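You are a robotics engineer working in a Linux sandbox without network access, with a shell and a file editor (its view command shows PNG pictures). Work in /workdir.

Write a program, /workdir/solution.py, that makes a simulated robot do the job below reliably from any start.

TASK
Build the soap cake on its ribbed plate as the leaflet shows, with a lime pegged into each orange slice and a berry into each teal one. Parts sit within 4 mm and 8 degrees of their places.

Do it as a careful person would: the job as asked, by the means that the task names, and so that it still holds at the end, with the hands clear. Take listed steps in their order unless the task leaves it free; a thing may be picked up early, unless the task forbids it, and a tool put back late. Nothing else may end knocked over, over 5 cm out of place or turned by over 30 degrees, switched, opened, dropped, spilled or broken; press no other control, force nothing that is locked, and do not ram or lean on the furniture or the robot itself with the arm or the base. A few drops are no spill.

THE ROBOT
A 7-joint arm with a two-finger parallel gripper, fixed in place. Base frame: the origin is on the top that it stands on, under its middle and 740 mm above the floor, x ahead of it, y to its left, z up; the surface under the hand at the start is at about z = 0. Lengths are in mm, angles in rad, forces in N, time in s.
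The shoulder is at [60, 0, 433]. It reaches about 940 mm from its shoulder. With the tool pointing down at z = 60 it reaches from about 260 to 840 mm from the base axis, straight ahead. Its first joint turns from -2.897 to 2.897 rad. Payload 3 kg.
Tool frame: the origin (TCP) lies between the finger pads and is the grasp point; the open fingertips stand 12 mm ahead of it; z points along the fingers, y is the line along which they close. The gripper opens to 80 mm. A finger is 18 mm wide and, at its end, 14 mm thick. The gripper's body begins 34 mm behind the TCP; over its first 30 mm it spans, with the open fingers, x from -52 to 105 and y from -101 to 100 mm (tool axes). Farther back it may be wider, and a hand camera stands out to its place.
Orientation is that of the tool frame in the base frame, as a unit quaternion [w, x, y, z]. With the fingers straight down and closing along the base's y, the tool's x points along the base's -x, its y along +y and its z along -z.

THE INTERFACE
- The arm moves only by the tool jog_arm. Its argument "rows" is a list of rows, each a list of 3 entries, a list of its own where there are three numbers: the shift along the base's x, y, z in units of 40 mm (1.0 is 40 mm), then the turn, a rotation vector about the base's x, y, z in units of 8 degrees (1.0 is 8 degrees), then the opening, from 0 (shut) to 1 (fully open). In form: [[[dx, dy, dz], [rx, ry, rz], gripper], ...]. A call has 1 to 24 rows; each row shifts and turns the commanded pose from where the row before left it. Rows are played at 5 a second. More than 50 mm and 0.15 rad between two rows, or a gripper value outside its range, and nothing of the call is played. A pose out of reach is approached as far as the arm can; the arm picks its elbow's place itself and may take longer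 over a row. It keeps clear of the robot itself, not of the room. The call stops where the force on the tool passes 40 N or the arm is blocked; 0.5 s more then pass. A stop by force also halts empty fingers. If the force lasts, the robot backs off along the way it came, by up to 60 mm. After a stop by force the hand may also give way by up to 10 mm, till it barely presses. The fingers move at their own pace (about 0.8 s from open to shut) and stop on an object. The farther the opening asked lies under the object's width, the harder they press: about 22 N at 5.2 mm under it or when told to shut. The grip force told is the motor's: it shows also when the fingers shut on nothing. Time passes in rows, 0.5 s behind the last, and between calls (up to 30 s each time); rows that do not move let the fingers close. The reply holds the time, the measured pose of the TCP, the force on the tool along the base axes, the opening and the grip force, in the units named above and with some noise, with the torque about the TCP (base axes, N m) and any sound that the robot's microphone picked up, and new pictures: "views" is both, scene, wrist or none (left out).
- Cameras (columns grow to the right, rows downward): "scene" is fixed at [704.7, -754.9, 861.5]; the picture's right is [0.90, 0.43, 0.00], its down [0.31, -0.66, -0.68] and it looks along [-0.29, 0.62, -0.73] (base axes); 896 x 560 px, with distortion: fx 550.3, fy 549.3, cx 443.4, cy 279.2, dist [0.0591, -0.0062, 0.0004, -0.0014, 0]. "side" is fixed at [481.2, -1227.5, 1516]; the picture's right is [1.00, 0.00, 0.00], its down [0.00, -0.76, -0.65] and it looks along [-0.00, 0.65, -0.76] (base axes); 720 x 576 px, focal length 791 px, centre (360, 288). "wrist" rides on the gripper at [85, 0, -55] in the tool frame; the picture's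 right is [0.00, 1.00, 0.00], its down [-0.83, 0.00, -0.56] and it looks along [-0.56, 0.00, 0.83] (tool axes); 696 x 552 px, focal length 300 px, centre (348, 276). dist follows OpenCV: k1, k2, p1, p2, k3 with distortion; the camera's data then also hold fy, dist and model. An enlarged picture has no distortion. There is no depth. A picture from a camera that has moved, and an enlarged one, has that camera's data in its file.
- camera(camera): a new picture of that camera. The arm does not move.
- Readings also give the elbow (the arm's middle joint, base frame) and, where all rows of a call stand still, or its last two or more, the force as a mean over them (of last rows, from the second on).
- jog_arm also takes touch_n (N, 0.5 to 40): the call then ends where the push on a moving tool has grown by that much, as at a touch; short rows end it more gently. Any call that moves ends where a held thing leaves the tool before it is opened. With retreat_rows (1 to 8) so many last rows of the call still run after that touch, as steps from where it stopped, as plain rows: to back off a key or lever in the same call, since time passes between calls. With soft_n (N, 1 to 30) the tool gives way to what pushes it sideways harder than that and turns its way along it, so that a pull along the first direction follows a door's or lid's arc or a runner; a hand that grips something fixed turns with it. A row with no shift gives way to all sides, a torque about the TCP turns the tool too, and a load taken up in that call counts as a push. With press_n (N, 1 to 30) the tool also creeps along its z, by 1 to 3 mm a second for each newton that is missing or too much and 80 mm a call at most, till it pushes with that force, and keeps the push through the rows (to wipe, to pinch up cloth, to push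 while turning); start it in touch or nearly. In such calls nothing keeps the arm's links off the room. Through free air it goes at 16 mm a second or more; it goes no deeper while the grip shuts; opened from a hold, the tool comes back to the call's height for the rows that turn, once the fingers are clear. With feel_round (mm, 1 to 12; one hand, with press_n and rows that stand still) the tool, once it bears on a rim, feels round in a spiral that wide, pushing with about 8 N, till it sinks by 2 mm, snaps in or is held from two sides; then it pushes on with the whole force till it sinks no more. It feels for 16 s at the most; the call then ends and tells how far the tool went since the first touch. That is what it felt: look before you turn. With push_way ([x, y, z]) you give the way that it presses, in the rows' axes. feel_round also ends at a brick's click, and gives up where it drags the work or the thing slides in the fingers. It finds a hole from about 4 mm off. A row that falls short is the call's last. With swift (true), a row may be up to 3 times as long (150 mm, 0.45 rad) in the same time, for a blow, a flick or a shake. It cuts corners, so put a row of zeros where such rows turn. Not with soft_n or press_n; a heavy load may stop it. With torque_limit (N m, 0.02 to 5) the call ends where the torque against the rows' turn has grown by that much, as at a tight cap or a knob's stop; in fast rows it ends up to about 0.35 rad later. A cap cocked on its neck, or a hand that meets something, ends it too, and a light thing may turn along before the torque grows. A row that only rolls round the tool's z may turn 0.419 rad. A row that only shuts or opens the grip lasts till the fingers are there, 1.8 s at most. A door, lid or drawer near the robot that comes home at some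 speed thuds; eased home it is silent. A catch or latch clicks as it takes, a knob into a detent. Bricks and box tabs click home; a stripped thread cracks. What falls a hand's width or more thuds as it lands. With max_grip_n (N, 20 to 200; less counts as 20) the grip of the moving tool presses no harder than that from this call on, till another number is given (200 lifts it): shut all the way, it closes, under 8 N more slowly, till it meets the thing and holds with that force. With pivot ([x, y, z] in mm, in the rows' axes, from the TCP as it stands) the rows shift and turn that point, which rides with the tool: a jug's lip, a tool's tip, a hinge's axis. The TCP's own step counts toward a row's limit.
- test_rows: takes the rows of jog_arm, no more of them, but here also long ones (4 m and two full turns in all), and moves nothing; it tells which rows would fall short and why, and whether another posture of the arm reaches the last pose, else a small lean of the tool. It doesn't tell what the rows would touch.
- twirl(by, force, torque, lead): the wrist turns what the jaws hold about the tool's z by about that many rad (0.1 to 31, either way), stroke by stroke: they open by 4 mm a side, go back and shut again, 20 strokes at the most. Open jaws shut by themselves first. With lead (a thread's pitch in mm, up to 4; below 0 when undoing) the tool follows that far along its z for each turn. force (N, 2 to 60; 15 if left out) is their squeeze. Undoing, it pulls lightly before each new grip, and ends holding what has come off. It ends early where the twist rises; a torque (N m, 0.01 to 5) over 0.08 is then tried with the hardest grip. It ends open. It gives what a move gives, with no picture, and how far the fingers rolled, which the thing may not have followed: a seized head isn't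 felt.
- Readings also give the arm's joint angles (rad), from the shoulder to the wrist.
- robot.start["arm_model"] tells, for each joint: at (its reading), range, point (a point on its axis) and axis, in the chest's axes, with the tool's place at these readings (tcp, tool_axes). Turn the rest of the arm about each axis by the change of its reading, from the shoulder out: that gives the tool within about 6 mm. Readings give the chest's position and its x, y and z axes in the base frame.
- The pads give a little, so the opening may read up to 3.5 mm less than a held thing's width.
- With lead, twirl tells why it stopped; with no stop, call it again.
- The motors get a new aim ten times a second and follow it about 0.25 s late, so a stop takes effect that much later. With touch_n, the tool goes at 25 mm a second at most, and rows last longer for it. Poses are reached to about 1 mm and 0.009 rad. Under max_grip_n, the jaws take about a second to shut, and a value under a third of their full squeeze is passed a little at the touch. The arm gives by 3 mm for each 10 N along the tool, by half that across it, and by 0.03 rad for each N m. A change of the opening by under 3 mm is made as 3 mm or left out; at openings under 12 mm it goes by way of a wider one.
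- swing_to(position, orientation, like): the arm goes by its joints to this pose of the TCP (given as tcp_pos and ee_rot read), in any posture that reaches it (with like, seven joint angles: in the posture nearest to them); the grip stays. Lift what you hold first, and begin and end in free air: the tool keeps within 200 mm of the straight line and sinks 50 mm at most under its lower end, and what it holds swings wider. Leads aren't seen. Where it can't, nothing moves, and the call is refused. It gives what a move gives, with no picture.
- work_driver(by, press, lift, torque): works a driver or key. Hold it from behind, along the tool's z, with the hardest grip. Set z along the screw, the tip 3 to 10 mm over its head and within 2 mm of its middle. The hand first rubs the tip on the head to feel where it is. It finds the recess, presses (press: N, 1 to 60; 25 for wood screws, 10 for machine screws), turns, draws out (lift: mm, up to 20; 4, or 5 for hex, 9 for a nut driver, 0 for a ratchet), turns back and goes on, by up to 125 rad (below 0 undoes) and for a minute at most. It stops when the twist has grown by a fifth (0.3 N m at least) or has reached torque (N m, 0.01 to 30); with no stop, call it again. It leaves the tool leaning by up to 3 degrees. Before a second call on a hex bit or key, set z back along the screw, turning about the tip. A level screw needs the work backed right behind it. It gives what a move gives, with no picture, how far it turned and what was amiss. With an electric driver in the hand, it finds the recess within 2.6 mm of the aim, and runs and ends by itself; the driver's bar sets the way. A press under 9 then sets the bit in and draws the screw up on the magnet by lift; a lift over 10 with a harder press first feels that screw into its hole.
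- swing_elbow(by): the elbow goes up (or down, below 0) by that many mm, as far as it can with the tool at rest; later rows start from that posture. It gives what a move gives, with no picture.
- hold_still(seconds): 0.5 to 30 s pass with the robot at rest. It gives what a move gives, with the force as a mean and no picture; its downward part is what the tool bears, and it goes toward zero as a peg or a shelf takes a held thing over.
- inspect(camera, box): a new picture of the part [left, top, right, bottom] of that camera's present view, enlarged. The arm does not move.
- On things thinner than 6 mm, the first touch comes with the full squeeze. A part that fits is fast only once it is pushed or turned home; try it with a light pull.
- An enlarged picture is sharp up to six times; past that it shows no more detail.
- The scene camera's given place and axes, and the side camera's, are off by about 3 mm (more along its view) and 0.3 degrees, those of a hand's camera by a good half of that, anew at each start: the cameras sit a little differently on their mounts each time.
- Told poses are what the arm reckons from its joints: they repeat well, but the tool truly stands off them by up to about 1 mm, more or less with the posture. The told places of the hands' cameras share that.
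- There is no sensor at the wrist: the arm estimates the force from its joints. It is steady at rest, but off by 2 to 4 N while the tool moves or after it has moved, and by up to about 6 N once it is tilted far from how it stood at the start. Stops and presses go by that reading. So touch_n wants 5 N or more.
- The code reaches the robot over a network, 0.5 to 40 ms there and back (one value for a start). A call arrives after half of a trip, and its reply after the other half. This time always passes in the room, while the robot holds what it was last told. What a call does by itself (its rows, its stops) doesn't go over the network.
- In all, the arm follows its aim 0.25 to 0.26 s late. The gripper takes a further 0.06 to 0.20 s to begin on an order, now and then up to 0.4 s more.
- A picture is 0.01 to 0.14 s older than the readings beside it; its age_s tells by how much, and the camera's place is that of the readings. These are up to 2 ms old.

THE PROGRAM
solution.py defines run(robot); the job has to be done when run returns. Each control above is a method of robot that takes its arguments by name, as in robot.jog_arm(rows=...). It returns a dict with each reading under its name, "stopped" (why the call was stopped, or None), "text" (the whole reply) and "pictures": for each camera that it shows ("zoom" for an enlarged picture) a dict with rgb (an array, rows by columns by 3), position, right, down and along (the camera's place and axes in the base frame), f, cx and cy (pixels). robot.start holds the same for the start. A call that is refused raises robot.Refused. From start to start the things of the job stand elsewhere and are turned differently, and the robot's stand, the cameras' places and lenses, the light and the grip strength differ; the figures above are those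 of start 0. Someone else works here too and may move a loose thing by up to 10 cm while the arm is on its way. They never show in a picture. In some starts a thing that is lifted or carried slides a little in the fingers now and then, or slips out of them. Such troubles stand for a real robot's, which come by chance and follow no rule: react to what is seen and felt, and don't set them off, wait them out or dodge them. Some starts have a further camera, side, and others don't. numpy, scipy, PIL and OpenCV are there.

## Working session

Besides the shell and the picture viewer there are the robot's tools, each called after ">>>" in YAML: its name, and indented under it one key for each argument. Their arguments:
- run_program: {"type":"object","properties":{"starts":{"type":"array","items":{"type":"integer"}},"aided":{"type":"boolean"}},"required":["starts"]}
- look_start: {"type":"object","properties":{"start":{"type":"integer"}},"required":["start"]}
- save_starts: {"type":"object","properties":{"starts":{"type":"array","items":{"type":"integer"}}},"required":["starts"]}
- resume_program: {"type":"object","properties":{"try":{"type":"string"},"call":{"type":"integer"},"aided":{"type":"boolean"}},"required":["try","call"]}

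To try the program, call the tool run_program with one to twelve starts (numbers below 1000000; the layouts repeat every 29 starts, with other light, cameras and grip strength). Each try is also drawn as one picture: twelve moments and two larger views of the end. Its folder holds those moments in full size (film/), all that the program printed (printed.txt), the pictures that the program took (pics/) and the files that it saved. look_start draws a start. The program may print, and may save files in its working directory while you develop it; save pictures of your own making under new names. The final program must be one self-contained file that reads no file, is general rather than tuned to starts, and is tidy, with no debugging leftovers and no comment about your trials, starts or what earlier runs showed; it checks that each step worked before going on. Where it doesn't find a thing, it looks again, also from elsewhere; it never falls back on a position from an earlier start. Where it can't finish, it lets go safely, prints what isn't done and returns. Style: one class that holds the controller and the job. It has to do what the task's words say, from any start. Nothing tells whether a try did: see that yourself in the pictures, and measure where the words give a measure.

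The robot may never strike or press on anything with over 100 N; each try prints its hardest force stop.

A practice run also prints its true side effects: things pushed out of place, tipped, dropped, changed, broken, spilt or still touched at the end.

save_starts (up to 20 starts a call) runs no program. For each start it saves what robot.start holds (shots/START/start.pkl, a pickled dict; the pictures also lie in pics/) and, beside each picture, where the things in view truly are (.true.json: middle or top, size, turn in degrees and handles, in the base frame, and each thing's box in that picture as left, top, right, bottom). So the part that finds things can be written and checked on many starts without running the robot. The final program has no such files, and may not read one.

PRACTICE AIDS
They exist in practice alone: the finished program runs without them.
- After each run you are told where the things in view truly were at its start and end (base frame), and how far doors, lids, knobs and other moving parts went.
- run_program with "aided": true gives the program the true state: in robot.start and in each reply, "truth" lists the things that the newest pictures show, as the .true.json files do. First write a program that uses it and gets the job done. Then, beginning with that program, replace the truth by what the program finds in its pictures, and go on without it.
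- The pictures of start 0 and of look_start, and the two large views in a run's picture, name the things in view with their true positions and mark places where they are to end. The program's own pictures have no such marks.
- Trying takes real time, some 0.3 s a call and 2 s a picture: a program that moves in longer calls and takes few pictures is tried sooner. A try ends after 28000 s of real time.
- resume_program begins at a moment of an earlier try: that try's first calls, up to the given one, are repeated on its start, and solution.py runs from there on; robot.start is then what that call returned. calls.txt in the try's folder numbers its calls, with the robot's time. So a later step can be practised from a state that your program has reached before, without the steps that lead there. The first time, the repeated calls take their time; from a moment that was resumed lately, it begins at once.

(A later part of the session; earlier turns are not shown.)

View /workdir/tmp/m0.png

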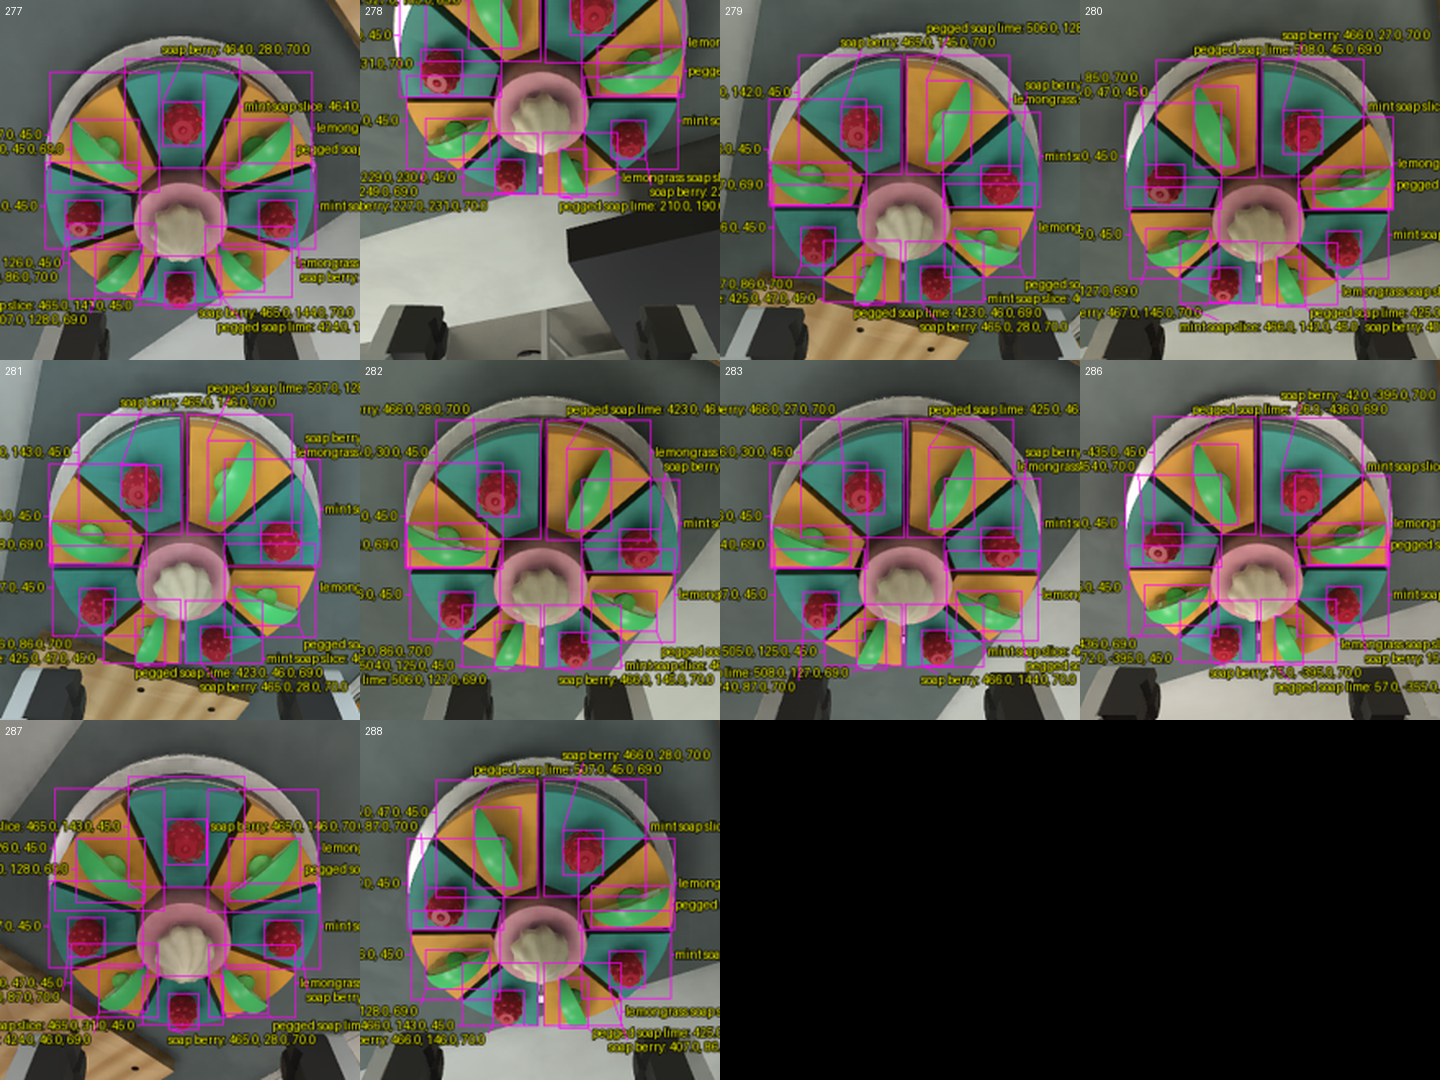

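View /workdir/runs/053_start284/film.png

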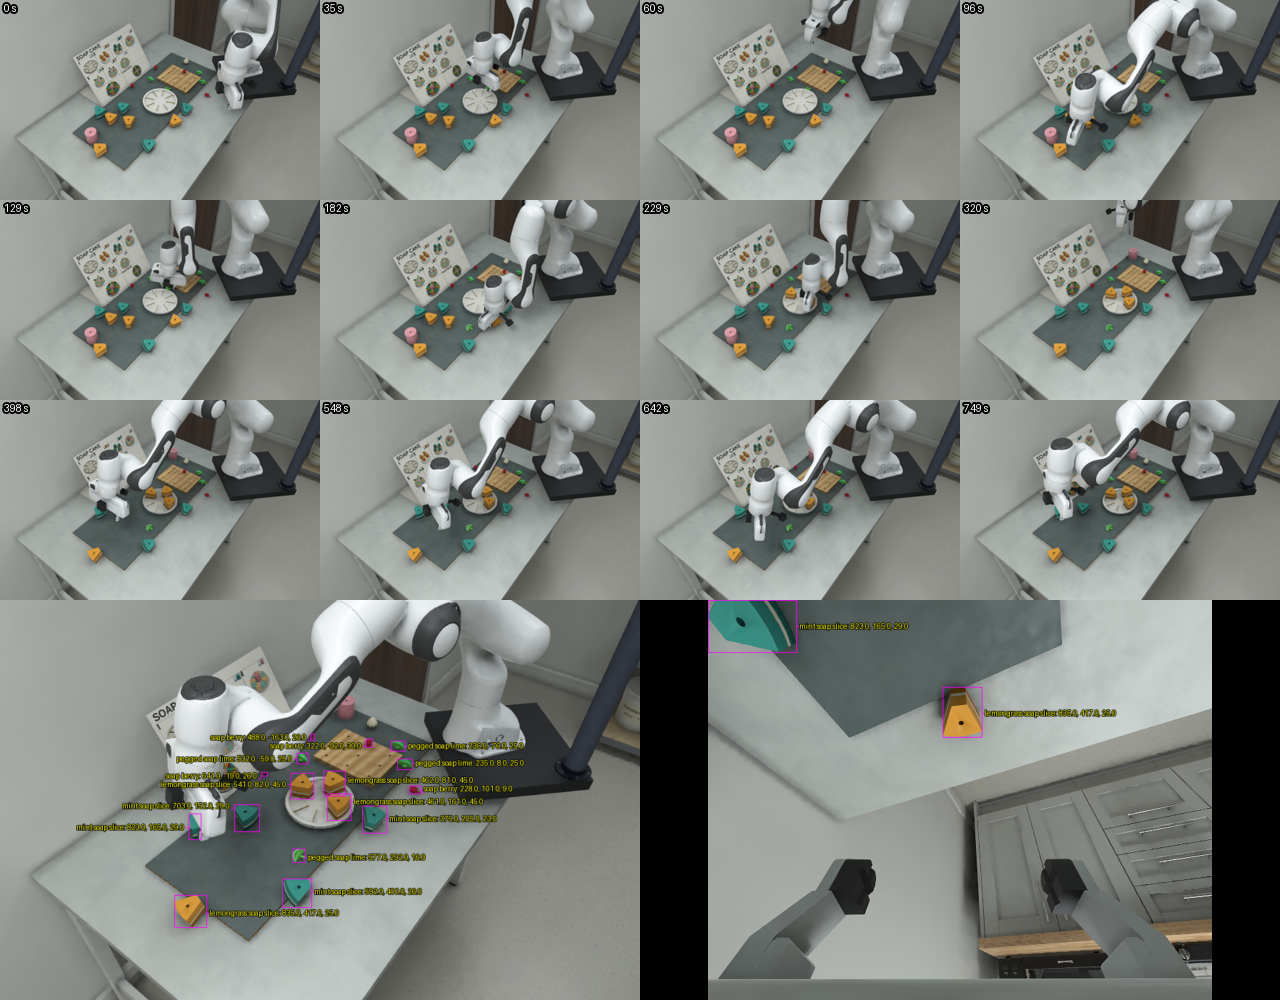

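```bash
cd /workdir && cat src/4_grasp.py
```

```text
# ---------------------------------------------------------------- planning grasps

def farthest(points, axis):
    """The spot of a shape that lies farthest out along an axis."""
    extent = points @ axis
    return points[extent > extent.max() - 0.3].mean(0)


def pinch(centre, axis, width, cost):
    """A way to pinch a part: the two spots that the pads touch, the line along which they close, and a cost."""
    axis = unit(np.array(axis))
    return centre + np.outer((-0.5, 0.5), width * axis), axis, cost


def lime_pinches():
    """By the faces, from tip to tip, or from the peg's end to the rind; a lime that lies flat is not quite level."""
    body, _, peg = SHAPES["lime"]
    faces = ((0, 29.5, 0), (9, 28, 1.5), (-9, 28, 1.5), (0, 32.5, 3), (8, 31, 4), (-8, 31, 4),
             (15, 26, 6), (-15, 26, 6), (17, 24.5, 9), (-17, 24.5, 9))
    lines = [pinch((0, y, z), X, 12.9 - abs(y) / 18, cost) for y, z, cost in faces]
    for skew, z in lattice(np.array([12, -12, 20, -20]) * DEG, (29.5, 32)):
        lines.append(pinch((0, 0, z), carry(turn(Z, skew), X), 12.9 + 18 * abs(np.sin(skew)), 12 * abs(skew) + z - 28))
    for axis in unit(lattice((0, 0.07, -0.07), [1], (0, 0.09, -0.09, 0.2, -0.2, 0.4, -0.4))):
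        lines.append((np.array([farthest(body, -axis), farthest(body, axis)]), axis, 1 + 6 * abs(axis[1] * axis[2])))
    for axis in unit(lattice((0, 0.1, -0.1), (0, 0.27, -0.27, 0.58, -0.58, 1, -1), [1])):
        lines.append((np.array([farthest(peg, -axis), farthest(body, axis)]), axis, 1 + 3 * axis[1] ** 2))
    return lines


def slice_pinches():
    """Top to bottom, across the wide end, from the narrow end or a flank to the far side, or corner to corner."""
    lines = [pinch((4, 0, 20), Z, 39.6, 0.3)]
    for z, extra in ((24.5, 0), (31, 0.2), (34.5, 0.5), (12, 0.6)):
        lines += [pinch((0, 0, z), X, 52.7, extra), pinch((20.7, 0, z), Y, 59, 1 + extra)]
        lines += [pinch((10.3, 4.3 * side, z), (0.382, 0.924 * side, 0), 54.5, 0.6 + extra) for side in (1, -1)]
    for side, z, angle in lattice((1, -1), (28, 36.5), (37, 40, 43.5)):
        corners = np.array([(-26.4, -10.05 * side, z), (20.7, 29.5 * side, z)])
        lines.append((corners, carry(turn(Z, side * angle * DEG), X), 6))
    return lines


def pinches(kind):
    if kind == "lime":
        return lime_pinches()
    if kind in SLICES:
        return slice_pinches()
    heights, width = {"core": ((51.7, 29), 54.3), "berry": ((22.5,), 19.8), "cream": ((19,), 32)}[kind]
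    lines = [pinch((0, 0, z), axis, width, 0) for z in heights for axis in ring(1, 0, 20)[:10]]
    if kind == "berry":
        lines += [pinch((0, 0, 22.5), axis, 21, 2.5) for rise in (0.35, 0.7) for axis in ring(1, rise, 16)]
        lines.append(pinch((0, 0, 16.5), Z, 33, 1.5))
    return lines


def grasp_table(kind, lines):
    """Grasps along lines, from every side and with various spots of the pads: the part's poses in the tool frame,
    the widths and the costs."""
    rim = lattice(np.linspace(-1, 1, 5), [0], [1]) * ((6.4, 0, 9.4) if kind == "lime" else (5, 0, 9))
    spots = np.r_[lattice((-5, 0, 5), [0], (0, 3.5, 6, 8)), lattice((-2.5, 2.5), [0], [8]), rim]
    turns = turn(Y, steps(144 if kind == "lime" else 96 if kind in SLICES else 48))[:, None] @ shift(-spots)
    holds, widths, costs = [], [], []
    for ends, axis, cost in lines:
        ahead = unit(np.cross(np.cross(axis, X if abs(axis[2]) > 0.7 else -Z), axis))
        tools = frame(np.cross(axis, ahead), axis, ahead, ends.mean(0)) @ turns
        options = np.linalg.inv([tools, tools @ turn(Z, np.pi)]).reshape(-1, 4, 4)
        on_pads = (np.abs(carry(options, ends)[..., ::2]) < PAD_REACH).all((1, 2))
        options = options[on_pads & (carry(options, CORNERS[kind])[..., 2].min(1) > -28)]
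        holds.append(options.astype(np.float32))
        widths.append(np.full(len(options), (ends[1] - ends[0]) @ axis))
        offsets = (carry(options, ends) - PAD_MIDDLE)[..., ::2]
        costs.append(cost + (length(offsets.mean(1)) / 7) ** 2 + 4 * np.maximum(length(offsets).max(1) - PAD_CORNER, 0))
    return np.concatenate(holds), np.concatenate(widths), np.concatenate(costs)


GRASPS = {kind: grasp_table(kind, pinches(kind)) for kind in RECIPE}
# Pinches far askew to a lime's faces, which may squeeze it out instead of turning it square.
SKEW_GRASPS = [grasp_table("lime", [pinch((0, 0, 28.5), carry(turn(Z, side * skew * DEG), X), 0.8 * skew, 0.4 * skew)
                                    for side in (1, -1)]) for skew in (28, 35)]
# Ways to straddle a lime's rind that are too high to hold it, but low enough to push it.
STRADDLES = grasp_table("lime", [pinch((0, 0, z), carry(turn(Z, skew * DEG), Y), 47, 2 * z + abs(skew))
                                 for skew, z in lattice((15, -15, 21, -21, 27, -27), np.arange(22, 28))])


def squared(kind, hold, width):
    """The hold and the width once the fingers have closed: they turn a lime's faces square to the pads."""
    if kind != "lime" or abs(hold[1, 0]) < 0.8:
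        return hold, width
    axis = np.cross(hold[:3, 0], Y) * np.sign(hold[1, 0])
    return turned_in_place(kind, hold, unit(axis) * np.arcsin(length(axis))), min(width, 12.9)


def hand_room(ground, tools, opening, margin, stride=1):
    """How far the hand could sink before it came too near to the height map or to the robot's own body."""
    fingers, body = carry(tools, finger_points(opening, stride)), carry(tools, BODY_SKIN[::2 * stride - 1])
    room = np.minimum(headroom(ground, fingers, margin), headroom(ground, body, margin + 5) - margin / 5)
    room -= FINGER_GAP
    return np.minimum(room, hand_body_room(tools, opening, stride))


def lean_cost(tools):
    """Grows as the hand leans, most where one finger or the camera gets low."""
    lean, slant, camera_dip = np.pi - tilt(tools), np.abs(tools[..., 2, 1]), np.maximum(-tools[..., 2, 0], 0)
    cost = (lean / (45 * DEG)) ** 2 + (slant / 0.3) ** 2 + 0.6 * camera_dip
    return np.where((lean < 82 * DEG) & (slant < 0.43), cost, np.inf)


def drop_cost(height):
    """Grows with the height over its goal at which a part is let go."""
    height = np.maximum(height, 0)
    return 0.1 * height + (height / 6) ** 2


def rough_costs(maps, tools, widths, drop):
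    """Quick costs of hand poses, infinite for those that are plainly blocked or out of reach."""
    span = carry(tools, -207 * Z) - SHOULDER
    axial = (span * tools[:, :3, 2]).sum(1)
    stretch = np.hypot(axial, np.sqrt(length(span) ** 2 - axial ** 2) - 88)
    facing = (unit(span * [1, 1, 0]) * tools[:, :3, 0]).sum(1)
    costs = lean_cost(tools) + (np.maximum(stretch - 675, 0) / 22) ** 2 + 0.05 * (1 + facing)
    costs[stretch > 716] = np.inf
    misgivings = sum(np.maximum(4 - length(carry(tools, 40 * np.eye(3)) - carry(failed, 40 * np.eye(3))).max(1) / 5, 0)
                     for failed in maps.failed)
    costs += np.where(misgivings < 7, misgivings, np.inf)
    hopeful = np.flatnonzero(np.isfinite(costs))
    for first in range(0, len(hopeful), 2000):
        batch = hopeful[first:first + 2000]
        room = hand_room(maps.low, tools[batch], np.broadcast_to(widths, costs.shape)[batch] + 6, 1, 7)
        costs[batch[room < -drop]] = np.inf
    return costs


def on_way(way, heights):
    """The shifts at given heights on a way, which is given by its shifts from the lowest up."""
    return np.stack([np.interp(heights, way[:, 2], way[:, axis]) for axis in (0, 1)] + [heights], -1)


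def ways_out(maps, tool, opening, load, up, slants):
    """Clear ways from a pose to a hover over it, plumb or slanting away from the robot."""
    points = hand_points(opening, load)
    lift = max(HOVER, TRAVEL_GAP - headroom(maps.high, carry(tool, points), TRAVEL_MARGIN))
    aside, heights = unit(np.cross(tool[:3, 1], Z)), lift * np.linspace(0.1, 1, 20) ** 2
    aside *= np.sign(aside @ (tool[:3, 3] - SHOULDER))
    for low, high in slants:
        way = np.cumsum([0 * up, LAST_STRETCH * (up + low * aside), (lift - LAST_STRETCH) * (up + high * aside)], 0)
        tools = shift(on_way(way, heights)) @ tool
        path = carry(tools, points)
        if hand_body_room(tools, opening).min() < 0 or body_room(path[5:]).min() < BODY_GAP:
            continue
        if not way[:, :2].any() or (all(headroom(maps.low, path, 2) > np.minimum(heights - 2, FINGER_GAP))
                                    and headroom(maps.high, path[-1], TRAVEL_MARGIN) > 4):
            yield way


def approach(maps, tool, width, load, drop=0, free=False):
    """How the hand comes down to a pose, or to within a drop of it: plumb or, if free to, aslant. None if it cannot."""
    # Fingers that close along a slope need a wider opening to pass a part on a plumb way.
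    plumb_gap = 5 + 2 * (12 - load[:, 2].min()) * abs(tool[2, 1] / tool[2, 2])
    options = []
    for cost, margin, gap in ((0, 7, 26), (0.15, 6, 14), (0.5, 4, 10), (1.0, 2, 8), (2.0, 1, 6)):
        opening = min(width + gap, 80)
        raised = max(-hand_room(maps.low, tool, np.array([width, opening]), margin).min(), 0)
        if raised <= drop and (free or opening - width >= plumb_gap):
            options.append((cost + drop_cost(raised), opening, raised))
    if not options:
        return None
    cost, opening, raised = min(options)
    tool = shift(Z * raised) @ tool
    up = Z if opening - width >= plumb_gap else (Z - tool[2, 1] * tool[:3, 1]) / (1 - tool[2, 1] ** 2)
    lows = clear_postures(maps.low, tool, maps.near)[:9:2]
    for way in ways_out(maps, tool, opening, load, up, SLANTS if free else SLANTS[:1]) if len(lows) else ():
        for joints in lows:
            hover = best_posture(maps.high, shift(way[-1]) @ tool, joints, 3.0)
            if hover is None:
                break
            change = np.abs(hover - joints).max()
            if change < 1.3:
                cost += 0.5 * awkwardness(joints) + length(way[-1, :2]) / way[-1, 2] + 8 * max(change - 0.6, 0)
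                return Record(tool=tool, opening=opening, raised=raised, way=way, hover=hover, cost=cost)
    return None


def make_goals(poses, drop, give=0.0, floor=-np.inf):
    """Poses for a part, the height and the lean at which it may be let go, and the level of a top under the fingers."""
    return Record(poses=poses, drop=drop, give=give, floor=floor)


def tippings(goals):
    """The angles by which a part may be off its goal about the pinch line when it is let go, and their costs."""
    shares = np.linspace(-1, 1, 7) if goals.give else np.zeros(1)
    return shares * goals.give, 2 * shares ** 2


def delivery_costs(holds, goals):
    """The least that it can cost to let go of a part at the goals, for each of many holds."""
    least, grasps = np.full(len(holds), np.inf), np.linalg.inv(holds)
    for angle, extra in zip(*tippings(goals)):
        tools = goals.poses[0] @ turn(holds[:, 1, :3] * angle) @ grasps
        raised = goals.floor + FINGER_GAP - tools[:, 2, 3] + np.abs(tools[:, 2, :3]) @ (9, 0, 12)
        least = np.where(raised <= goals.drop, np.minimum(least, lean_cost(tools) + drop_cost(raised) + extra), least)
    return least


def delivery_options(maps, kind, hold, width, goals):
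    """The most promising poses in which a held part could be let go, each with a quick cost."""
    angles, extras = tippings(goals)
    poses = goals.poses @ turn(hold[1, :3], angles)[:, None]
    lowest = (poses[..., 2, :3] @ CORNERS[kind].T).min(-1)
    poses = (shift((lowest[len(angles) // 2] - lowest)[..., None] * Z) @ poses).reshape(-1, 4, 4)
    costs = rough_costs(maps, poses @ np.linalg.inv(hold), width, goals.drop) + np.repeat(extras, len(goals.poses))
    return [(poses[index], costs[index]) for index in np.argsort(costs)[:24] if np.isfinite(costs[index])]


def best_delivery(maps, kind, hold, width, goals, options=None):
    """The cheapest approach that brings a held part to one of the goals, or None."""
    best = None
    for pose, cost in options or delivery_options(maps, kind, hold, width, goals):
        if best and cost > best.cost - 0.1:
            break
        option = approach(maps, pose @ np.linalg.inv(hold), width, carry(hold, CORNERS[kind]), goals.drop)
        if option and (best is None or option.cost + cost < best.cost):
            best = Record(**{**vars(option), "cost": option.cost + cost}, goal=pose)
    return best


def best_pick(maps, kind, pose, goals, grasps=None):
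    """The cheapest approach to a part with a grasp that can also bring it to one of the goals, or None."""
    if not len(goals.poses):
        return None
    holds, widths, costs = grasps or GRASPS[kind]
    usable = np.isfinite(lean_cost(pose[:3, :3] @ np.swapaxes(holds[:, :3, :3], 1, 2)))
    holds, widths, costs = holds[usable].astype(float), widths[usable], costs[usable]
    later = delivery_costs(holds, goals)
    holds, widths, costs, later = (values[np.isfinite(later)] for values in (holds, widths, costs, later))
    tools = pose @ np.linalg.inv(holds)
    costs = costs + rough_costs(maps, tools, widths, 0)
    best, patience = None, 400
    for index in np.argsort(costs + later)[:np.isfinite(costs).sum()]:
        if patience < 0 or best and costs[index] + later[index] > best.cost - 0.3:
            break
        roomy = hand_room(maps.low, tools[index], widths[index] + 6, 1) >= 0
        closed = squared(kind, holds[index], widths[index])
        options = roomy and delivery_options(maps, kind, *closed, goals)
        pick = options and approach(maps, tools[index], widths[index], carry(holds[index], CORNERS[kind]), free=True)
        delivery = pick and best_delivery(maps, kind, *closed, goals, options)
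        patience -= (1 if options else 0.1) * (10 if best else 1)
        if delivery and (best is None or costs[index] + pick.cost + delivery.cost < best.cost):
            best = Record(**{**vars(pick), "cost": costs[index] + pick.cost + delivery.cost},
                          hold=holds[index], width=widths[index], goals=goals, delivery=delivery, grasps=grasps,
                          by_ends=kind == "lime" and not grasps and widths[index] > 24)
    return best


def free_spots(maps):
    """A few places on the mat, within easy reach, away from the cake and with the most room round them."""
    level = maps.low.height[::5, ::5]
    places = maps.low.origin + 5 * np.moveaxis(np.indices(level.shape), 0, -1)
    flat, room = (5 * cv2.distanceTransform(mask.astype(np.uint8), cv2.DIST_L2, 5)
                  for mask in (level == MAT_TOP, level <= MAT_TOP))
    score = np.minimum(room, 130) - 0.5 * np.maximum(np.abs(length(places - SHOULDER[:2]) - 470) - 100, 0)
    score[(flat < 42) | (length(places - maps.plate[:2, 3]) < CAKE_SHADOW + 15)] = -np.inf
    spots = []
    while len(spots) < 3 and np.isfinite(score.max()):
        spots.append(np.r_[places.reshape(-1, 2)[score.argmax()], MAT_TOP])
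        score[length(places - spots[-1][:2]) < 70] = -np.inf
    return np.array(spots).reshape(-1, 3)


def resting_goals(kind, rest, spots, give=0.0):
    """Goals for a part that is to rest in a given way on one of the spots, with several headings."""
    lying = rest @ shift(-MIDDLE[kind])
    lying = shift(-Z * carry(lying, CORNERS[kind])[:, 2].min()) @ lying
    poses = (shift(spots)[:, None] @ turn(Z, steps(8)) @ lying).reshape(-1, 4, 4)
    return make_goals(poses, TABLE_DROP, give)


def table_goals(maps, kind, most_tilt):
    """Goals for laying a part on the mat, the most upright first; a lying one may be let go at a lean."""
    spots = free_spots(maps)
    for rest in RESTS[kind]:
        for roll in steps(10 if kind in ROUND and tilt(rest) > 0 else 2 if kind == "lime" else 1):
            if tilt(rest) < most_tilt:
                yield resting_goals(kind, rest @ turn(Z, roll), spots, TABLE_GIVE * (abs(rest[0, 2]) > 0.5))


def last_resort_goals(maps, kind, hold):
    """Goals for a part that hangs askew in the fingers: it is set on the mat as it is, and left to settle."""
    yield resting_goals(kind, turn(X, np.pi) @ shift(-hold[:3, 3]) @ hold, free_spots(maps), TABLE_GIVE)


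def variants(kind, pose):
    """The poses in which a part looks the same as in the given one."""
    return pose @ turn(Z, steps(36 if kind in ROUND else 2 if kind == "lime" else 1))


def sits_in(part, slot):
    return (part.kind == slot.kind and length(middle(part.kind, part.pose) - middle(slot.kind, slot.pose)) < 3
            and tilt(part.pose) < 6 * DEG and (slot.base is not None or part.pose[2, 3] < slot.pose[2, 3] + 1.3)
            and (variants(slot.kind, slot.pose)[:, :3, 0] @ part.pose[:3, 0]).max() > np.cos(6 * DEG))


def is_vacant(ground, slot):
    body = SHAPES[slot.kind][0]
    inner = np.concatenate([body * [share, share, 1] for share in (0.1, 0.35, 0.6, 0.8)])
    return headroom(ground, carry(slot.pose, inner), 0) > -6
```

```bash
cd /workdir && cat src/6_job.py
```

```text
    # ------------------------------------------------------------ choosing the next move

    def part_in(self, slot):
        return next((part for part in self.parts if sits_in(part, slot)), None)

    def empty_slots(self):
        return sorted((slot for slot in self.slots if not self.part_in(slot)), key=lambda slot: RECIPE.index(slot.kind))

    def loose_parts(self):
        return besides(self.parts, [self.part_in(slot) for slot in self.slots])

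    def maps(self, without=()):
        return Record(low=self.ground(without), high=self.airspace(), near=self.joints, failed=self.failed,
                      plate=self.plate)

    def cake_goals(self, maps, kind, pose):
        """Goals on the cake for a part that is due, the best kind first."""
        empty = self.empty_slots()
        vacant = [slot for slot in empty if is_vacant(maps.low, slot)]
        slots = [slot for slot in vacant if slot.kind == kind == empty[0].kind]
        if not slots:
            return
        poses = np.concatenate([variants(kind, slot.pose) for slot in slots])
        if kind not in TOPPINGS:
            yield from (make_goals(poses, drop) for drop in (0, 8))
            return
        floor = poses[:, 2, 3].min() + PEG_LENGTH
        yield make_goals(poses, 5, 0, floor)
        if kind != "lime" or pose[2, 3] > floor - 20 and tilt(pose) < 30 * DEG:
            yield make_goals(poses, PEG_DROP, PEG_GIVE, floor)
            return
        # A lime that can only be held by its tips goes crosswise into a hole and is set right with a second grasp.
        for slots in (slots, [slot for slot in vacant if slot.kind == "berry"]):
            poses = np.reshape([slot.pose @ turn(Z, steps(24)) for slot in slots], (-1, 4, 4))
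            yield make_goals(poses, PEG_DROP, PEG_GIVE, floor)

    def plan_onto_cake(self, part, maps):
        picks = (best_pick(maps, part.kind, part.pose, goals) for goals in self.cake_goals(maps, part.kind, part.pose))
        return next(filter(None, picks), None)

    def plan_fetch(self, part, maps):
        """A pick straight onto the cake or, where a slip may lose the part for good, a surer one onto the mat."""
        direct, place = self.plan_onto_cake(part, maps), middle(part.kind, part.pose)[:2]
        far_out = length(place - SHOULDER[:2]) > FAR_OUT
        by_stand = length(place - np.clip(place, *STAND[:2].T)) < NEAR_STAND
        detour = direct and (far_out or by_stand and direct.by_ends) and self.plan_set_aside(part, maps)
        return detour if detour and detour.cost + 4 * far_out < direct.cost else direct

    def plan_regrasp(self, part, maps):
        """A pick that lays a part on the mat so that the next grasp can finish it, or at least more upright."""
        kind, spots = part.kind, free_spots(maps)
        for rest in RESTS[kind]:
            goals = resting_goals(kind, rest, spots)
            if tilt(rest) < tilt(part.pose) + 15 * DEG and best_pick(maps, kind, part.pose, goals):
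                sequels = [self.plan_onto_cake(Record(kind=kind, pose=pose), maps) for pose in goals.poses[:16]]
                costs = np.array([sequel.cost if sequel else np.inf for sequel in sequels])
                goals.poses = goals.poses[:16][costs < costs.min() + 1.5]
                pick = best_pick(maps, kind, part.pose, goals)
                if pick:
                    return pick
        lower = list(table_goals(maps, kind, tilt(part.pose) - 20 * DEG))
        if kind in SLICES and tilt(part.pose) > 60 * DEG:
            # A slice on its side is rolled toward its narrow end, from where it can be set upright.
            lower += [resting_goals(kind, rest, spots, TABLE_GIVE * (rest[2, 0] < 0.9))
                      for rest in RESTS[kind][1:] if rest[2, 0] > part.pose[2, 0] + 0.3]
        return next(filter(None, (best_pick(maps, kind, part.pose, goals) for goals in lower)), None)

    def plan_set_aside(self, part, maps, grasps=None):
        """A pick that moves a part, lying as it does, to a free spot."""
        spots = free_spots(maps)
        spots = spots[length(spots - part.pose[:3, 3]) > 60]
        goals = resting_goals(part.kind, shift(-part.pose[:3, 3]) @ part.pose, spots)
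        return best_pick(maps, part.kind, part.pose, goals, grasps)

    def plan_rescue(self, part, maps):
        """For a standing lime that no sure grasp fits: a skew pinch, or an approach to turn it on its peg."""
        standing = part.kind == "lime" and tilt(part.pose) < 10 * DEG and part.pose[2, 3] < BOARD_TOP + 5
        if standing and not self.plan_set_aside(part, Record(**{**vars(maps), "failed": []})):
            tables = SKEW_GRASPS[0], STRADDLES, SKEW_GRASPS[1]
            return next(filter(None, (self.plan_set_aside(part, maps, grasps) for grasps in tables)), None)
        return None

    def in_the_way(self, part, pegged_too=False):
        """The loose, later or, if asked, pegged parts that keep the hand from a part, or that part from its place."""
        settled = [other for other in besides(self.parts, self.loose_parts())
                   if RECIPE.index(other.kind) <= RECIPE.index("core" if pegged_too else part.kind)]
        maps = self.maps(besides(self.parts, settled))
        direct = not pegged_too and self.plan_onto_cake(part, maps)
        pick = direct or self.plan_set_aside(part, maps)
        if not pick:
            return []
        load, void = carry(pick.hold, CORNERS[part.kind]), blank_ground(part.pose[:3, 3], -1000)
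        points = np.concatenate([carry(end.tool, hand_points(end.opening, np.r_[load, (load + load.mean(0)) / 2]))
                                 for end in ((pick, pick.delivery) if direct else (pick,))])
        return [other for other in besides(self.parts, settled + [part])
                if headroom(with_parts(void, [other]), points, 4) < FINGER_GAP]

    def attempts(self, due):
        """Planners with their parts: straight onto the cake, else for a regrasp, else to make room."""
        lying = [part for part in self.loose_parts() if part.kind in TOPPINGS and tilt(part.pose) > 60 * DEG]
        shaded = [part for part in lying if length((part.pose - self.plate)[:2, 3]) < CAKE_SHADOW]
        fallen = [part for part in shaded if part.pose[2, 3] > PLATE_FLOOR + SLICE_HEIGHT - 5]
        for part in shaded if len(self.empty_slots()) > 15 else besides(fallen, due):
            yield self.plan_set_aside, part
            yield from ((self.plan_set_aside, other) for other in self.in_the_way(part))
        for part in due:
            yield self.plan_fetch, part
            if not besides([part], lying):
                yield self.plan_regrasp, part
        yield from ((self.plan_regrasp, part) for part in besides(due, lying))
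        yield from ((self.plan_set_aside, other) for part in due for other in self.in_the_way(part))
        yield from ((self.plan_set_aside, part) for part in due)
        yield from ((self.plan_set_aside, other) for part in fallen for other in self.in_the_way(part, pegged_too=True))
        yield from ((self.plan_rescue, part) for part in due)

    def next_pick(self):
        """The part to take next and how. Awkward parts go first, while there is a choice of places."""
        kind = self.empty_slots()[0].kind
        due = sorted((part for part in self.loose_parts() if part.kind == kind),
                     key=lambda part: (part.pose[2, 3] < 45, -round(tilt(part.pose), 1), -length(part.pose[:2, 3])))
        for planner, part in self.attempts(due):
            plan = planner(part, self.maps([part]))
            if plan:
                return part, plan
        self.failed, self.parts = [], besides(self.parts, due)
        self.study([Record(kind=kind, place=middle(kind, part.pose), views=[]) for part in due])
        raise RuntimeError(f"no grasp for any {kind} part")

    # ------------------------------------------------------------ picking and placing

    def fit_closely(self, kind, pose, information, slack):
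        """Fits a part to one enlarged view. Returns its pose and the fit's support."""
        view = self.zoom(middle(kind, pose), REACH[kind] + 18)
        return fit([view], kind, pose, information, slack) if view else (pose, 0.0)

    def check_reach(self, tool):
        if "would fall short" in self.robot.test_rows(rows=self.rows_to(tool, 40)[:24])["text"]:
            self.failed.append(tool)
            raise RuntimeError("the arm cannot go straight down here")

    def descend(self, tool, stages, way=np.zeros((1, 3))):
        """Goes down to a pose in stages of (height over it, mm a row). Returns how far over it the hand ends."""
        for height, step in stages:
            if not self.glide(shift(on_way(way, height)) @ tool, step, touch_n=TOUCH_FORCE):
                break
        return self.tool[2, 3] - tool[2, 3]

    def withdraw(self, *shifts):
        for pose in shift(shifts) @ self.tool:
            self.glide(pose, 12)

    def hover(self, plan):
        try:
            self.travel(plan.hover)
        except RuntimeError:
            if not self.load_lost():
                self.failed.append(plan.tool)
            raise

    def reach_for(self, part, plan):
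        """Looks at a part from above and brings the open fingers down round it."""
        self.set_grip(plan.opening)
        self.hover(plan)
        self.rest()
        pose, support = self.fit_closely(part.kind, part.pose, trust([5, 5, 0.3, 0.3, 0.3, 10]), 6.0)
        if support < 0.4:
            self.failed.append(plan.tool)
            self.forget(part)
            self.search(part.pose[:3, 3])
            raise RuntimeError(f"the {part.kind} part does not show where it was")
        moved, part.pose = length(middle(part.kind, pose) - middle(part.kind, part.pose)), pose
        tool = pose @ np.linalg.inv(plan.hold)
        if moved > 3 or length(turn_between(tool, plan.tool)) > 8 * DEG and part.kind not in ROUND:
            raise RuntimeError(f"the {part.kind} part has shifted")
        self.check_reach(tool)
        self.forget(part)
        if self.descend(tool, ((35, 5), (LAST_STRETCH, 3), (0, 1.5), (-END_BITE * plan.by_ends, 1.5)), plan.way) > 2.5:
            self.give_up(part, plan)

    def give_up(self, part, plan):
        self.failed.append(plan.tool)
        self.set_grip(plan.opening)
        self.withdraw(*plan.way[1:])
        self.search(part.pose[:3, 3])
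        raise RuntimeError(f"the fingers missed the {part.kind} part")

    def swivel(self, lime, plan):
        """Turns a lime on its peg with a slow push at its far tip."""
        self.reach_for(lime, plan)
        start = self.tool
        push = -np.sign(lime.pose[:3, 1] @ start[:3, 2]) * lime.pose[:3, 1] * (self.reading["width"] / 2 - 5)
        self.glide(shift(push) @ start, 1.5, touch_n=TOUCH_FORCE)
        self.glide(shift(-10 * unit(push)) @ self.tool, 3)
        self.withdraw(*plan.way[1:])
        self.find_again("lime", middle("lime", lime.pose))

    def pick(self, part, plan):
        """Takes a part and lifts it."""
        self.reach_for(part, plan)
        self.set_grip(0)
        hold = np.linalg.inv(self.tool) @ part.pose
        hold[1, 3] = plan.hold[1, 3]
        hold, width = squared(part.kind, hold, plan.width)
        if not width - 6 < self.reading["width"] < plan.width + 2.5:
            self.give_up(part, plan)
        self.load = Record(kind=part.kind, hold=hold, width=width, gauge=self.reading["width"], tries=0,
                           aim=plan.delivery.tool, goals=Record(**{**vars(plan.goals), "drop": plan.goals.drop + 1.5}))
        self.withdraw(*plan.way[1:])
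        self.check_load()

    def check_load(self):
        """Measures how the load lies in the fingers, or searches for it if it has slipped out."""
        load = self.load
        self.rest()
        if abs(self.reading["width"] - load.gauge) > 1.5:
            self.rest(2.0)
        load.gauge = self.reading["width"]
        if load.gauge < EMPTY_WIDTH:
            self.load, place = None, self.tool[:3, 3]
            self.unsure |= length((self.tool - self.plate)[:2, 3]) < 180
            self.set_grip(80)
            self.search(place)
            raise RuntimeError(f"the {load.kind} part slipped out of the fingers")
        pose = self.tool @ load.hold
        view = self.zoom(middle(load.kind, pose), REACH[load.kind] + 18)
        if view:
            load.hold = np.linalg.inv(view.tool) @ fit_in_hand(view, load.kind, view.tool @ load.hold)

    def plan_delivery(self, maps):
        """An approach that brings the load to where it was picked for or, failing that, to a free spot."""
        load = self.load
        load.tries += 1
        if load.tries <= MOST_DELIVERIES:
            plan = best_delivery(maps, load.kind, load.hold, load.width, load.goals)
            if plan:
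                return plan
            self.failed.append(load.aim)
        for goals in chain(table_goals(maps, load.kind, np.pi), last_resort_goals(maps, load.kind, load.hold)):
            plan = best_delivery(maps, load.kind, load.hold, load.width, goals)
            if plan:
                return plan
        raise RuntimeError(f"no place to put the {load.kind} part")

    def deliver(self):
        """Carries the load to its place, lets go of it there and looks how it has come to rest."""
        load, maps = self.load, self.maps()
        plan = self.plan_delivery(maps)
        planned = load.hold
        try:
            self.hover(plan)
        finally:
            self.check_load()
        if distance_between(load.kind, planned, load.hold) > 4:
            raise RuntimeError(f"the {load.kind} part slid in the fingers")
        goal = plan.goal
        slot = min(self.slots, key=lambda slot: length((slot.pose - goal)[:3, 3]))
        slot = slot if length((slot.pose - goal)[:3, 3]) < 9 else None
        if slot and slot.base:
            view = self.zoom(carry(slot.pose, Z * PEG_LENGTH), 25)
            self.measure_holes([slot], [view] if view else [], 0.3)
            goal[:3, 3] = slot.pose[:3, 3]
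        self.lower(goal, plan.raised, maps.low, NUDGES[load.kind in TOPPINGS] if slot else [(0, 0)])
        self.set_grip(plan.opening)
        self.load = None
        self.withdraw(Z * HOVER)
        self.rest()
        if slot:
            self.confirm(load.kind, goal)
        else:
            self.find_again(load.kind, middle(load.kind, goal))

    def lower(self, goal, raised, ground, nudges):
        """Sets the load gently into its seat; where it meets an edge, it is lifted and tried a little aside."""
        load = self.load
        entry = max(-headroom(ground, carry(goal, CORNERS[load.kind]), 4), raised)
        axes = goal if load.kind in SLICES else upright_axes(self.tool)
        self.check_reach(shift(Z * raised) @ goal @ np.linalg.inv(load.hold))
        for nudge in nudges:
            tool = shift(axes[:3, :2] @ nudge) @ goal @ np.linalg.inv(load.hold)
            stages = [(height, step) for height, step in ((entry + 9, 5), (entry + 3, 2))
                      if height < self.tool[2, 3] - tool[2, 3] + 1]
            short = self.descend(tool, stages + [(raised or -0.7, 1.5)])
            seated = short < (max(9.5, raised + 1.1) if load.kind in TOPPINGS else raised + 1.6)
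            seated |= nudge is nudges[-1] and short < 5
            if seated and abs(self.reading["width"] - load.gauge) < 1.5:
                return
            self.withdraw(Z * 4)
            self.check_load()
        self.failed.append(tool)
        self.unsure = True
        self.withdraw(Z * HOVER)
        raise RuntimeError(f"the {load.kind} part does not go into its place")

    # ------------------------------------------------------------ checking the work

    def confirm(self, kind, pose):
        """Looks whether the part that was let go is in its slot; if it is not, searches for it."""
        place = middle(kind, pose)
        if kind in HOLES:
            hole = carry(pose, HOLES[kind])
            seen = locate_hole([view for view in [self.zoom(hole, 30)] if view], hole, (3, 3, 0.1))
            pose = None if seen is None else shift(seen - hole) @ pose
        else:
            upright = shift(pose[:3, 3]) @ turn(Z, np.arctan2(pose[1, 0], pose[0, 0]))
            pose, support = self.fit_closely(kind, upright, trust([1, 1, 1, 2, 2, 10]), 4.0)
            pose = pose if support > 0.4 else None
        if pose is None:
            self.unsure = True
            self.find_again(kind, place)
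            raise RuntimeError(f"the {kind} part does not show in its place")
        self.parts.append(Record(kind=kind, pose=pose))
        self.unsure |= all(slot.kind != kind for slot in self.empty_slots())

    def measure_holes(self, slots, views, height_doubt):
        """Moves toppings' places, and the parts under them, to the holes that the views show.

        Returns the parts whose holes do not show. What all holes stand too high or too low by is the camera's error.
        """
        bases, unseen = [self.part_in(slot.base) for slot in slots], []
        for slot, base in zip(slots, bases):
            hole = carry(base.pose, HOLES[base.kind])
            seen = locate_hole(views, hole, (3, 3, height_doubt))
            if seen is None:
                unseen.append(base)
            else:
                base.pose, slot.pose[:3, 3] = shift(seen - hole) @ base.pose, seen - Z * PEG_LENGTH
        found = besides(bases, unseen)
        error = np.median([base.pose[2, 3] - PLATE_FLOOR for base in found] + [0])
        for base in found:
            base.pose = shift(-Z * error) @ base.pose
        return unseen

    def inspect(self):
        """Looks the cake over from three sides, measuring the open holes and the toppings."""
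        centre, count = carry(self.plate, Z * (PLATE_FLOOR + SLICE_HEIGHT)), len(self.parts)
        views = [view for view in (self.zoom(centre, 95) for _ in self.tour(centre, 3, 220, (58, 72), 1.0)) if view]
        if len(views) < 2:
            raise RuntimeError("the cake cannot be looked over")
        self.unsure = False
        for part in self.parts:
            if part.kind in TOPPINGS and length((part.pose - self.plate)[:2, 3]) < 80:
                part.pose, support = fit(views, part.kind, part.pose, trust([3, 3, 3, 4, 4, 10]), 4.0)
                if support < 0.35:
                    self.forget(part)
        ground = self.ground()
        vacant = [slot for slot in self.slots if slot.base and self.part_in(slot.base) and is_vacant(ground, slot)]
        self.parts = besides(self.parts, self.measure_holes(vacant, views, 1))
        if len(self.parts) < count:
            self.search(centre)

    # ------------------------------------------------------------ the job

    def step(self):
        """Does the one thing that the state of the work calls for. True once the cake is complete."""
        if self.load:
            return self.deliver()
        if not self.slots:
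            return self.survey()
        empty = self.empty_slots()
        due = empty[0].kind if empty else None
        lost = [kind for kind in RECIPE if self.missing(kind)]
        if self.unsure:
            return self.inspect()
        if lost and (self.searches == 0 or due in lost and all(part.kind != due for part in self.loose_parts())):
            places = carry(self.mat, [(0, 0, 0), (280, 0, 0), (-280, 0, 0), (0, 200, 0), (0, -200, 0)])
            self.search(places[self.searches % len(places)])
            if any(self.missing(kind) for kind in lost):
                raise RuntimeError(f"not found yet: {', '.join(filter(self.missing, RECIPE))}")
        elif empty:
            part, plan = self.next_pick()
            (self.swivel if plan.grasps is STRADDLES else self.pick)(part, plan)
        return not empty

    def let_go(self):
        """Puts a load down where that is safe, else straight below, and lifts the hand clear."""
        for _ in range(2):
            if self.load:
                self.load.tries = MOST_DELIVERIES
                with suppress(RuntimeError):
                    self.deliver()
        if self.load:
            self.glide(shift(-Z * self.tool[2, 3]) @ self.tool, 1.5, touch_n=TOUCH_FORCE)
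            self.set_grip(self.reading["width"] + 12)
        self.withdraw(Z * HOVER)

    def build(self):
        """Works step by step until the cake is complete, or until many steps have brought it no further."""
        idle, fewest = 0, np.inf
        while idle < MOST_IDLE_STEPS:
            try:
                if self.step():
                    print("The cake is complete.")
                    return
            except (RuntimeError, ValueError, self.robot.Refused) as setback:
                print(f"Setback: {setback}.")
            idle += 1
            if self.slots and len(self.empty_slots()) < fewest:
                idle, fewest = 0, len(self.empty_slots())
            elif idle == MOST_IDLE_STEPS // 2:
                self.failed = []
        self.let_go()
        print("Not done:", ", ".join(slot.kind for slot in self.empty_slots()) or "the cake could not be checked")
```

```bash
cd /workdir && cat tmp/st.py | head -60; grep -n "" runs/053_start284/calls.txt | sed -n 60,125p | cut -c1-200
```

```text
"""load a saved state into an offline CakeBuilder"""
import sys,pickle,glob,numpy as np,cv2
sys.path.insert(0,'/workdir/tmp')
import cake
from cake import *
np.set_printoptions(precision=2,suppress=True,linewidth=200)
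def state(run,s,n):
    d=pickle.load(open(glob.glob(f'/workdir/runs/{run}_start{s}/dbg/{n:03d}_*.pkl')[0],'rb'))
    b=CakeBuilder.__new__(CakeBuilder); j=d.pop('joints'); b.__dict__.update(d)
    b.furniture.height=(cv2.imdecode(b.furniture.height,-1)/10).astype(np.float32)
    T=arm_frames(j)[2]; x,y,z,w=Rotation.from_matrix(T[:3,:3]).as_quat()
    b.reading={'joint angles':j,'tcp_pos':T[:3,3],'ee_rot':[w,x,y,z],'width':80.0}; b.load=None
    return b
def item(run,s,n):
    d=pickle.load(open(glob.glob(f'/workdir/runs/{run}_start{s}/dbg/{n:03d}_*.pkl')[0],'rb'))
    for v in d['views']: v.image=cv2.imdecode(v.image,1)
    return Record(**d)
def draw(v,kind,poses,cols=((255,0,255),(0,255,0),(0,200,255)),w=520):
    im=v.image.copy()
    for p in outline(v,kind)[0].astype(int): im[p[1],p[0]]=(255,255,255)
    for T,c in zip(poses,cols):
        for piece in SHAPES[kind]:
            px=project(v,carry(T,piece))[0]; cv2.polylines(im,[(cv2.convexHull(px.astype(np.float32))*16).astype(np.int32)],True,c,1,cv2.LINE_AA,4)
    return cv2.resize(im,(w,int(w*im.shape[0]/im.shape[1])),interpolation=cv2.INTER_AREA)
def sheet(ims,cols,name='/workdir/tmp/m0.png'):
    h=max(i.shape[0] for i in ims); w=max(i.shape[1] for i in ims); rows=(len(ims)+cols-1)//cols; S=np.zeros((rows*h,cols*w,3),np.uint8)
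    for k,i in enumerate(ims): S[k//cols*h:k//cols*h+i.shape[0],k%cols*w:k%cols*w+i.shape[1]]=i
    cv2.imwrite(name,S[...,::-1])
def show(items,cols=3,w=460):
    ims=[]
    for run,s,n in items:
        d=item(run,s,n)
        for v in d.views:
            if hasattr(d,'kind'): im=draw(v,d.kind,[d.before,d.after],w=w)
            else:
                im=v.image.copy(); cv2.polylines(im,[project(v,d.place+ring(3.7,0,24))[0].astype(np.int32)],True,(255,0,255)); im=cv2.resize(im,(w,int(w*im.shape[0]/im.shape[1])))
            cv2.putText(im,f'{s}#{n}',(5,18),0,0.6,(255,255,0),2); ims.append(im)
    sheet(ims,cols)
if __name__=='__main__':
    run=sys.argv[1]; show([(run,*map(int,a.split('#'))) for a in sys.argv[2:]])
60:60 56.9 s swing_to
61:61 59.1 s swing_to
62:62 60.1 s hold_still
63:63 60.1 s inspect
64:64 60.1 s inspect
65:65 60.2 s inspect
66:66 60.2 s inspect
67:67 60.2 s inspect
68:68 60.2 s inspect
69:69 60.2 s inspect
70:70 60.3 s inspect
71:71 61.9 s swing_to
72:72 63.0 s swing_to
73:73 64.0 s swing_to
74:74 64.8 s swing_to
75:75 65.7 s jog_arm
76:76 66.7 s hold_still
77:77 66.7 s inspect
78:78 66.7 s inspect
79:79 66.8 s inspect
80:80 66.8 s inspect
81:81 66.8 s inspect
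82:82 66.8 s inspect
83:83 66.8 s inspect
84:84 66.9 s inspect
85:85 69.9 s swing_to
86:86 72.8 s swing_to
87:87 73.8 s hold_still
88:88 73.8 s inspect
89:89 73.9 s inspect
90:90 73.9 s inspect
91:91 73.9 s inspect
92:92 73.9 s inspect
93:93 74.0 s inspect
94:94 74.0 s inspect
95:95 74.0 s inspect
96:96 74.0 s inspect
97:97 76.1 s swing_to
98:98 77.1 s hold_still
99:99 77.1 s inspect
100:100 77.2 s inspect
101:101 77.2 s inspect
102:102 80.1 s swing_to
103:103 81.1 s hold_still
104:104 81.1 s inspect
105:105 81.2 s inspect
106:106 81.2 s inspect
107:107 84.2 s swing_to
108:108 85.2 s hold_still
109:109 85.2 s inspect
110:110 85.3 s inspect
111:111 85.3 s inspect
112:112 87.4 s swing_to
113:113 89.4 s swing_to
114:114 90.4 s hold_still
115:115 90.4 s inspect
116:116 90.5 s inspect
117:117 93.1 s swing_to
118:118 94.1 s hold_still
119:119 94.1 s inspect
120:120 96.3 s swing_to
121:121 97.3 s hold_still
122:122 97.3 s inspect
123:123 99.1 s swing_to
124:124 100.9 s swing_to
125:125 101.9 s hold_still
```

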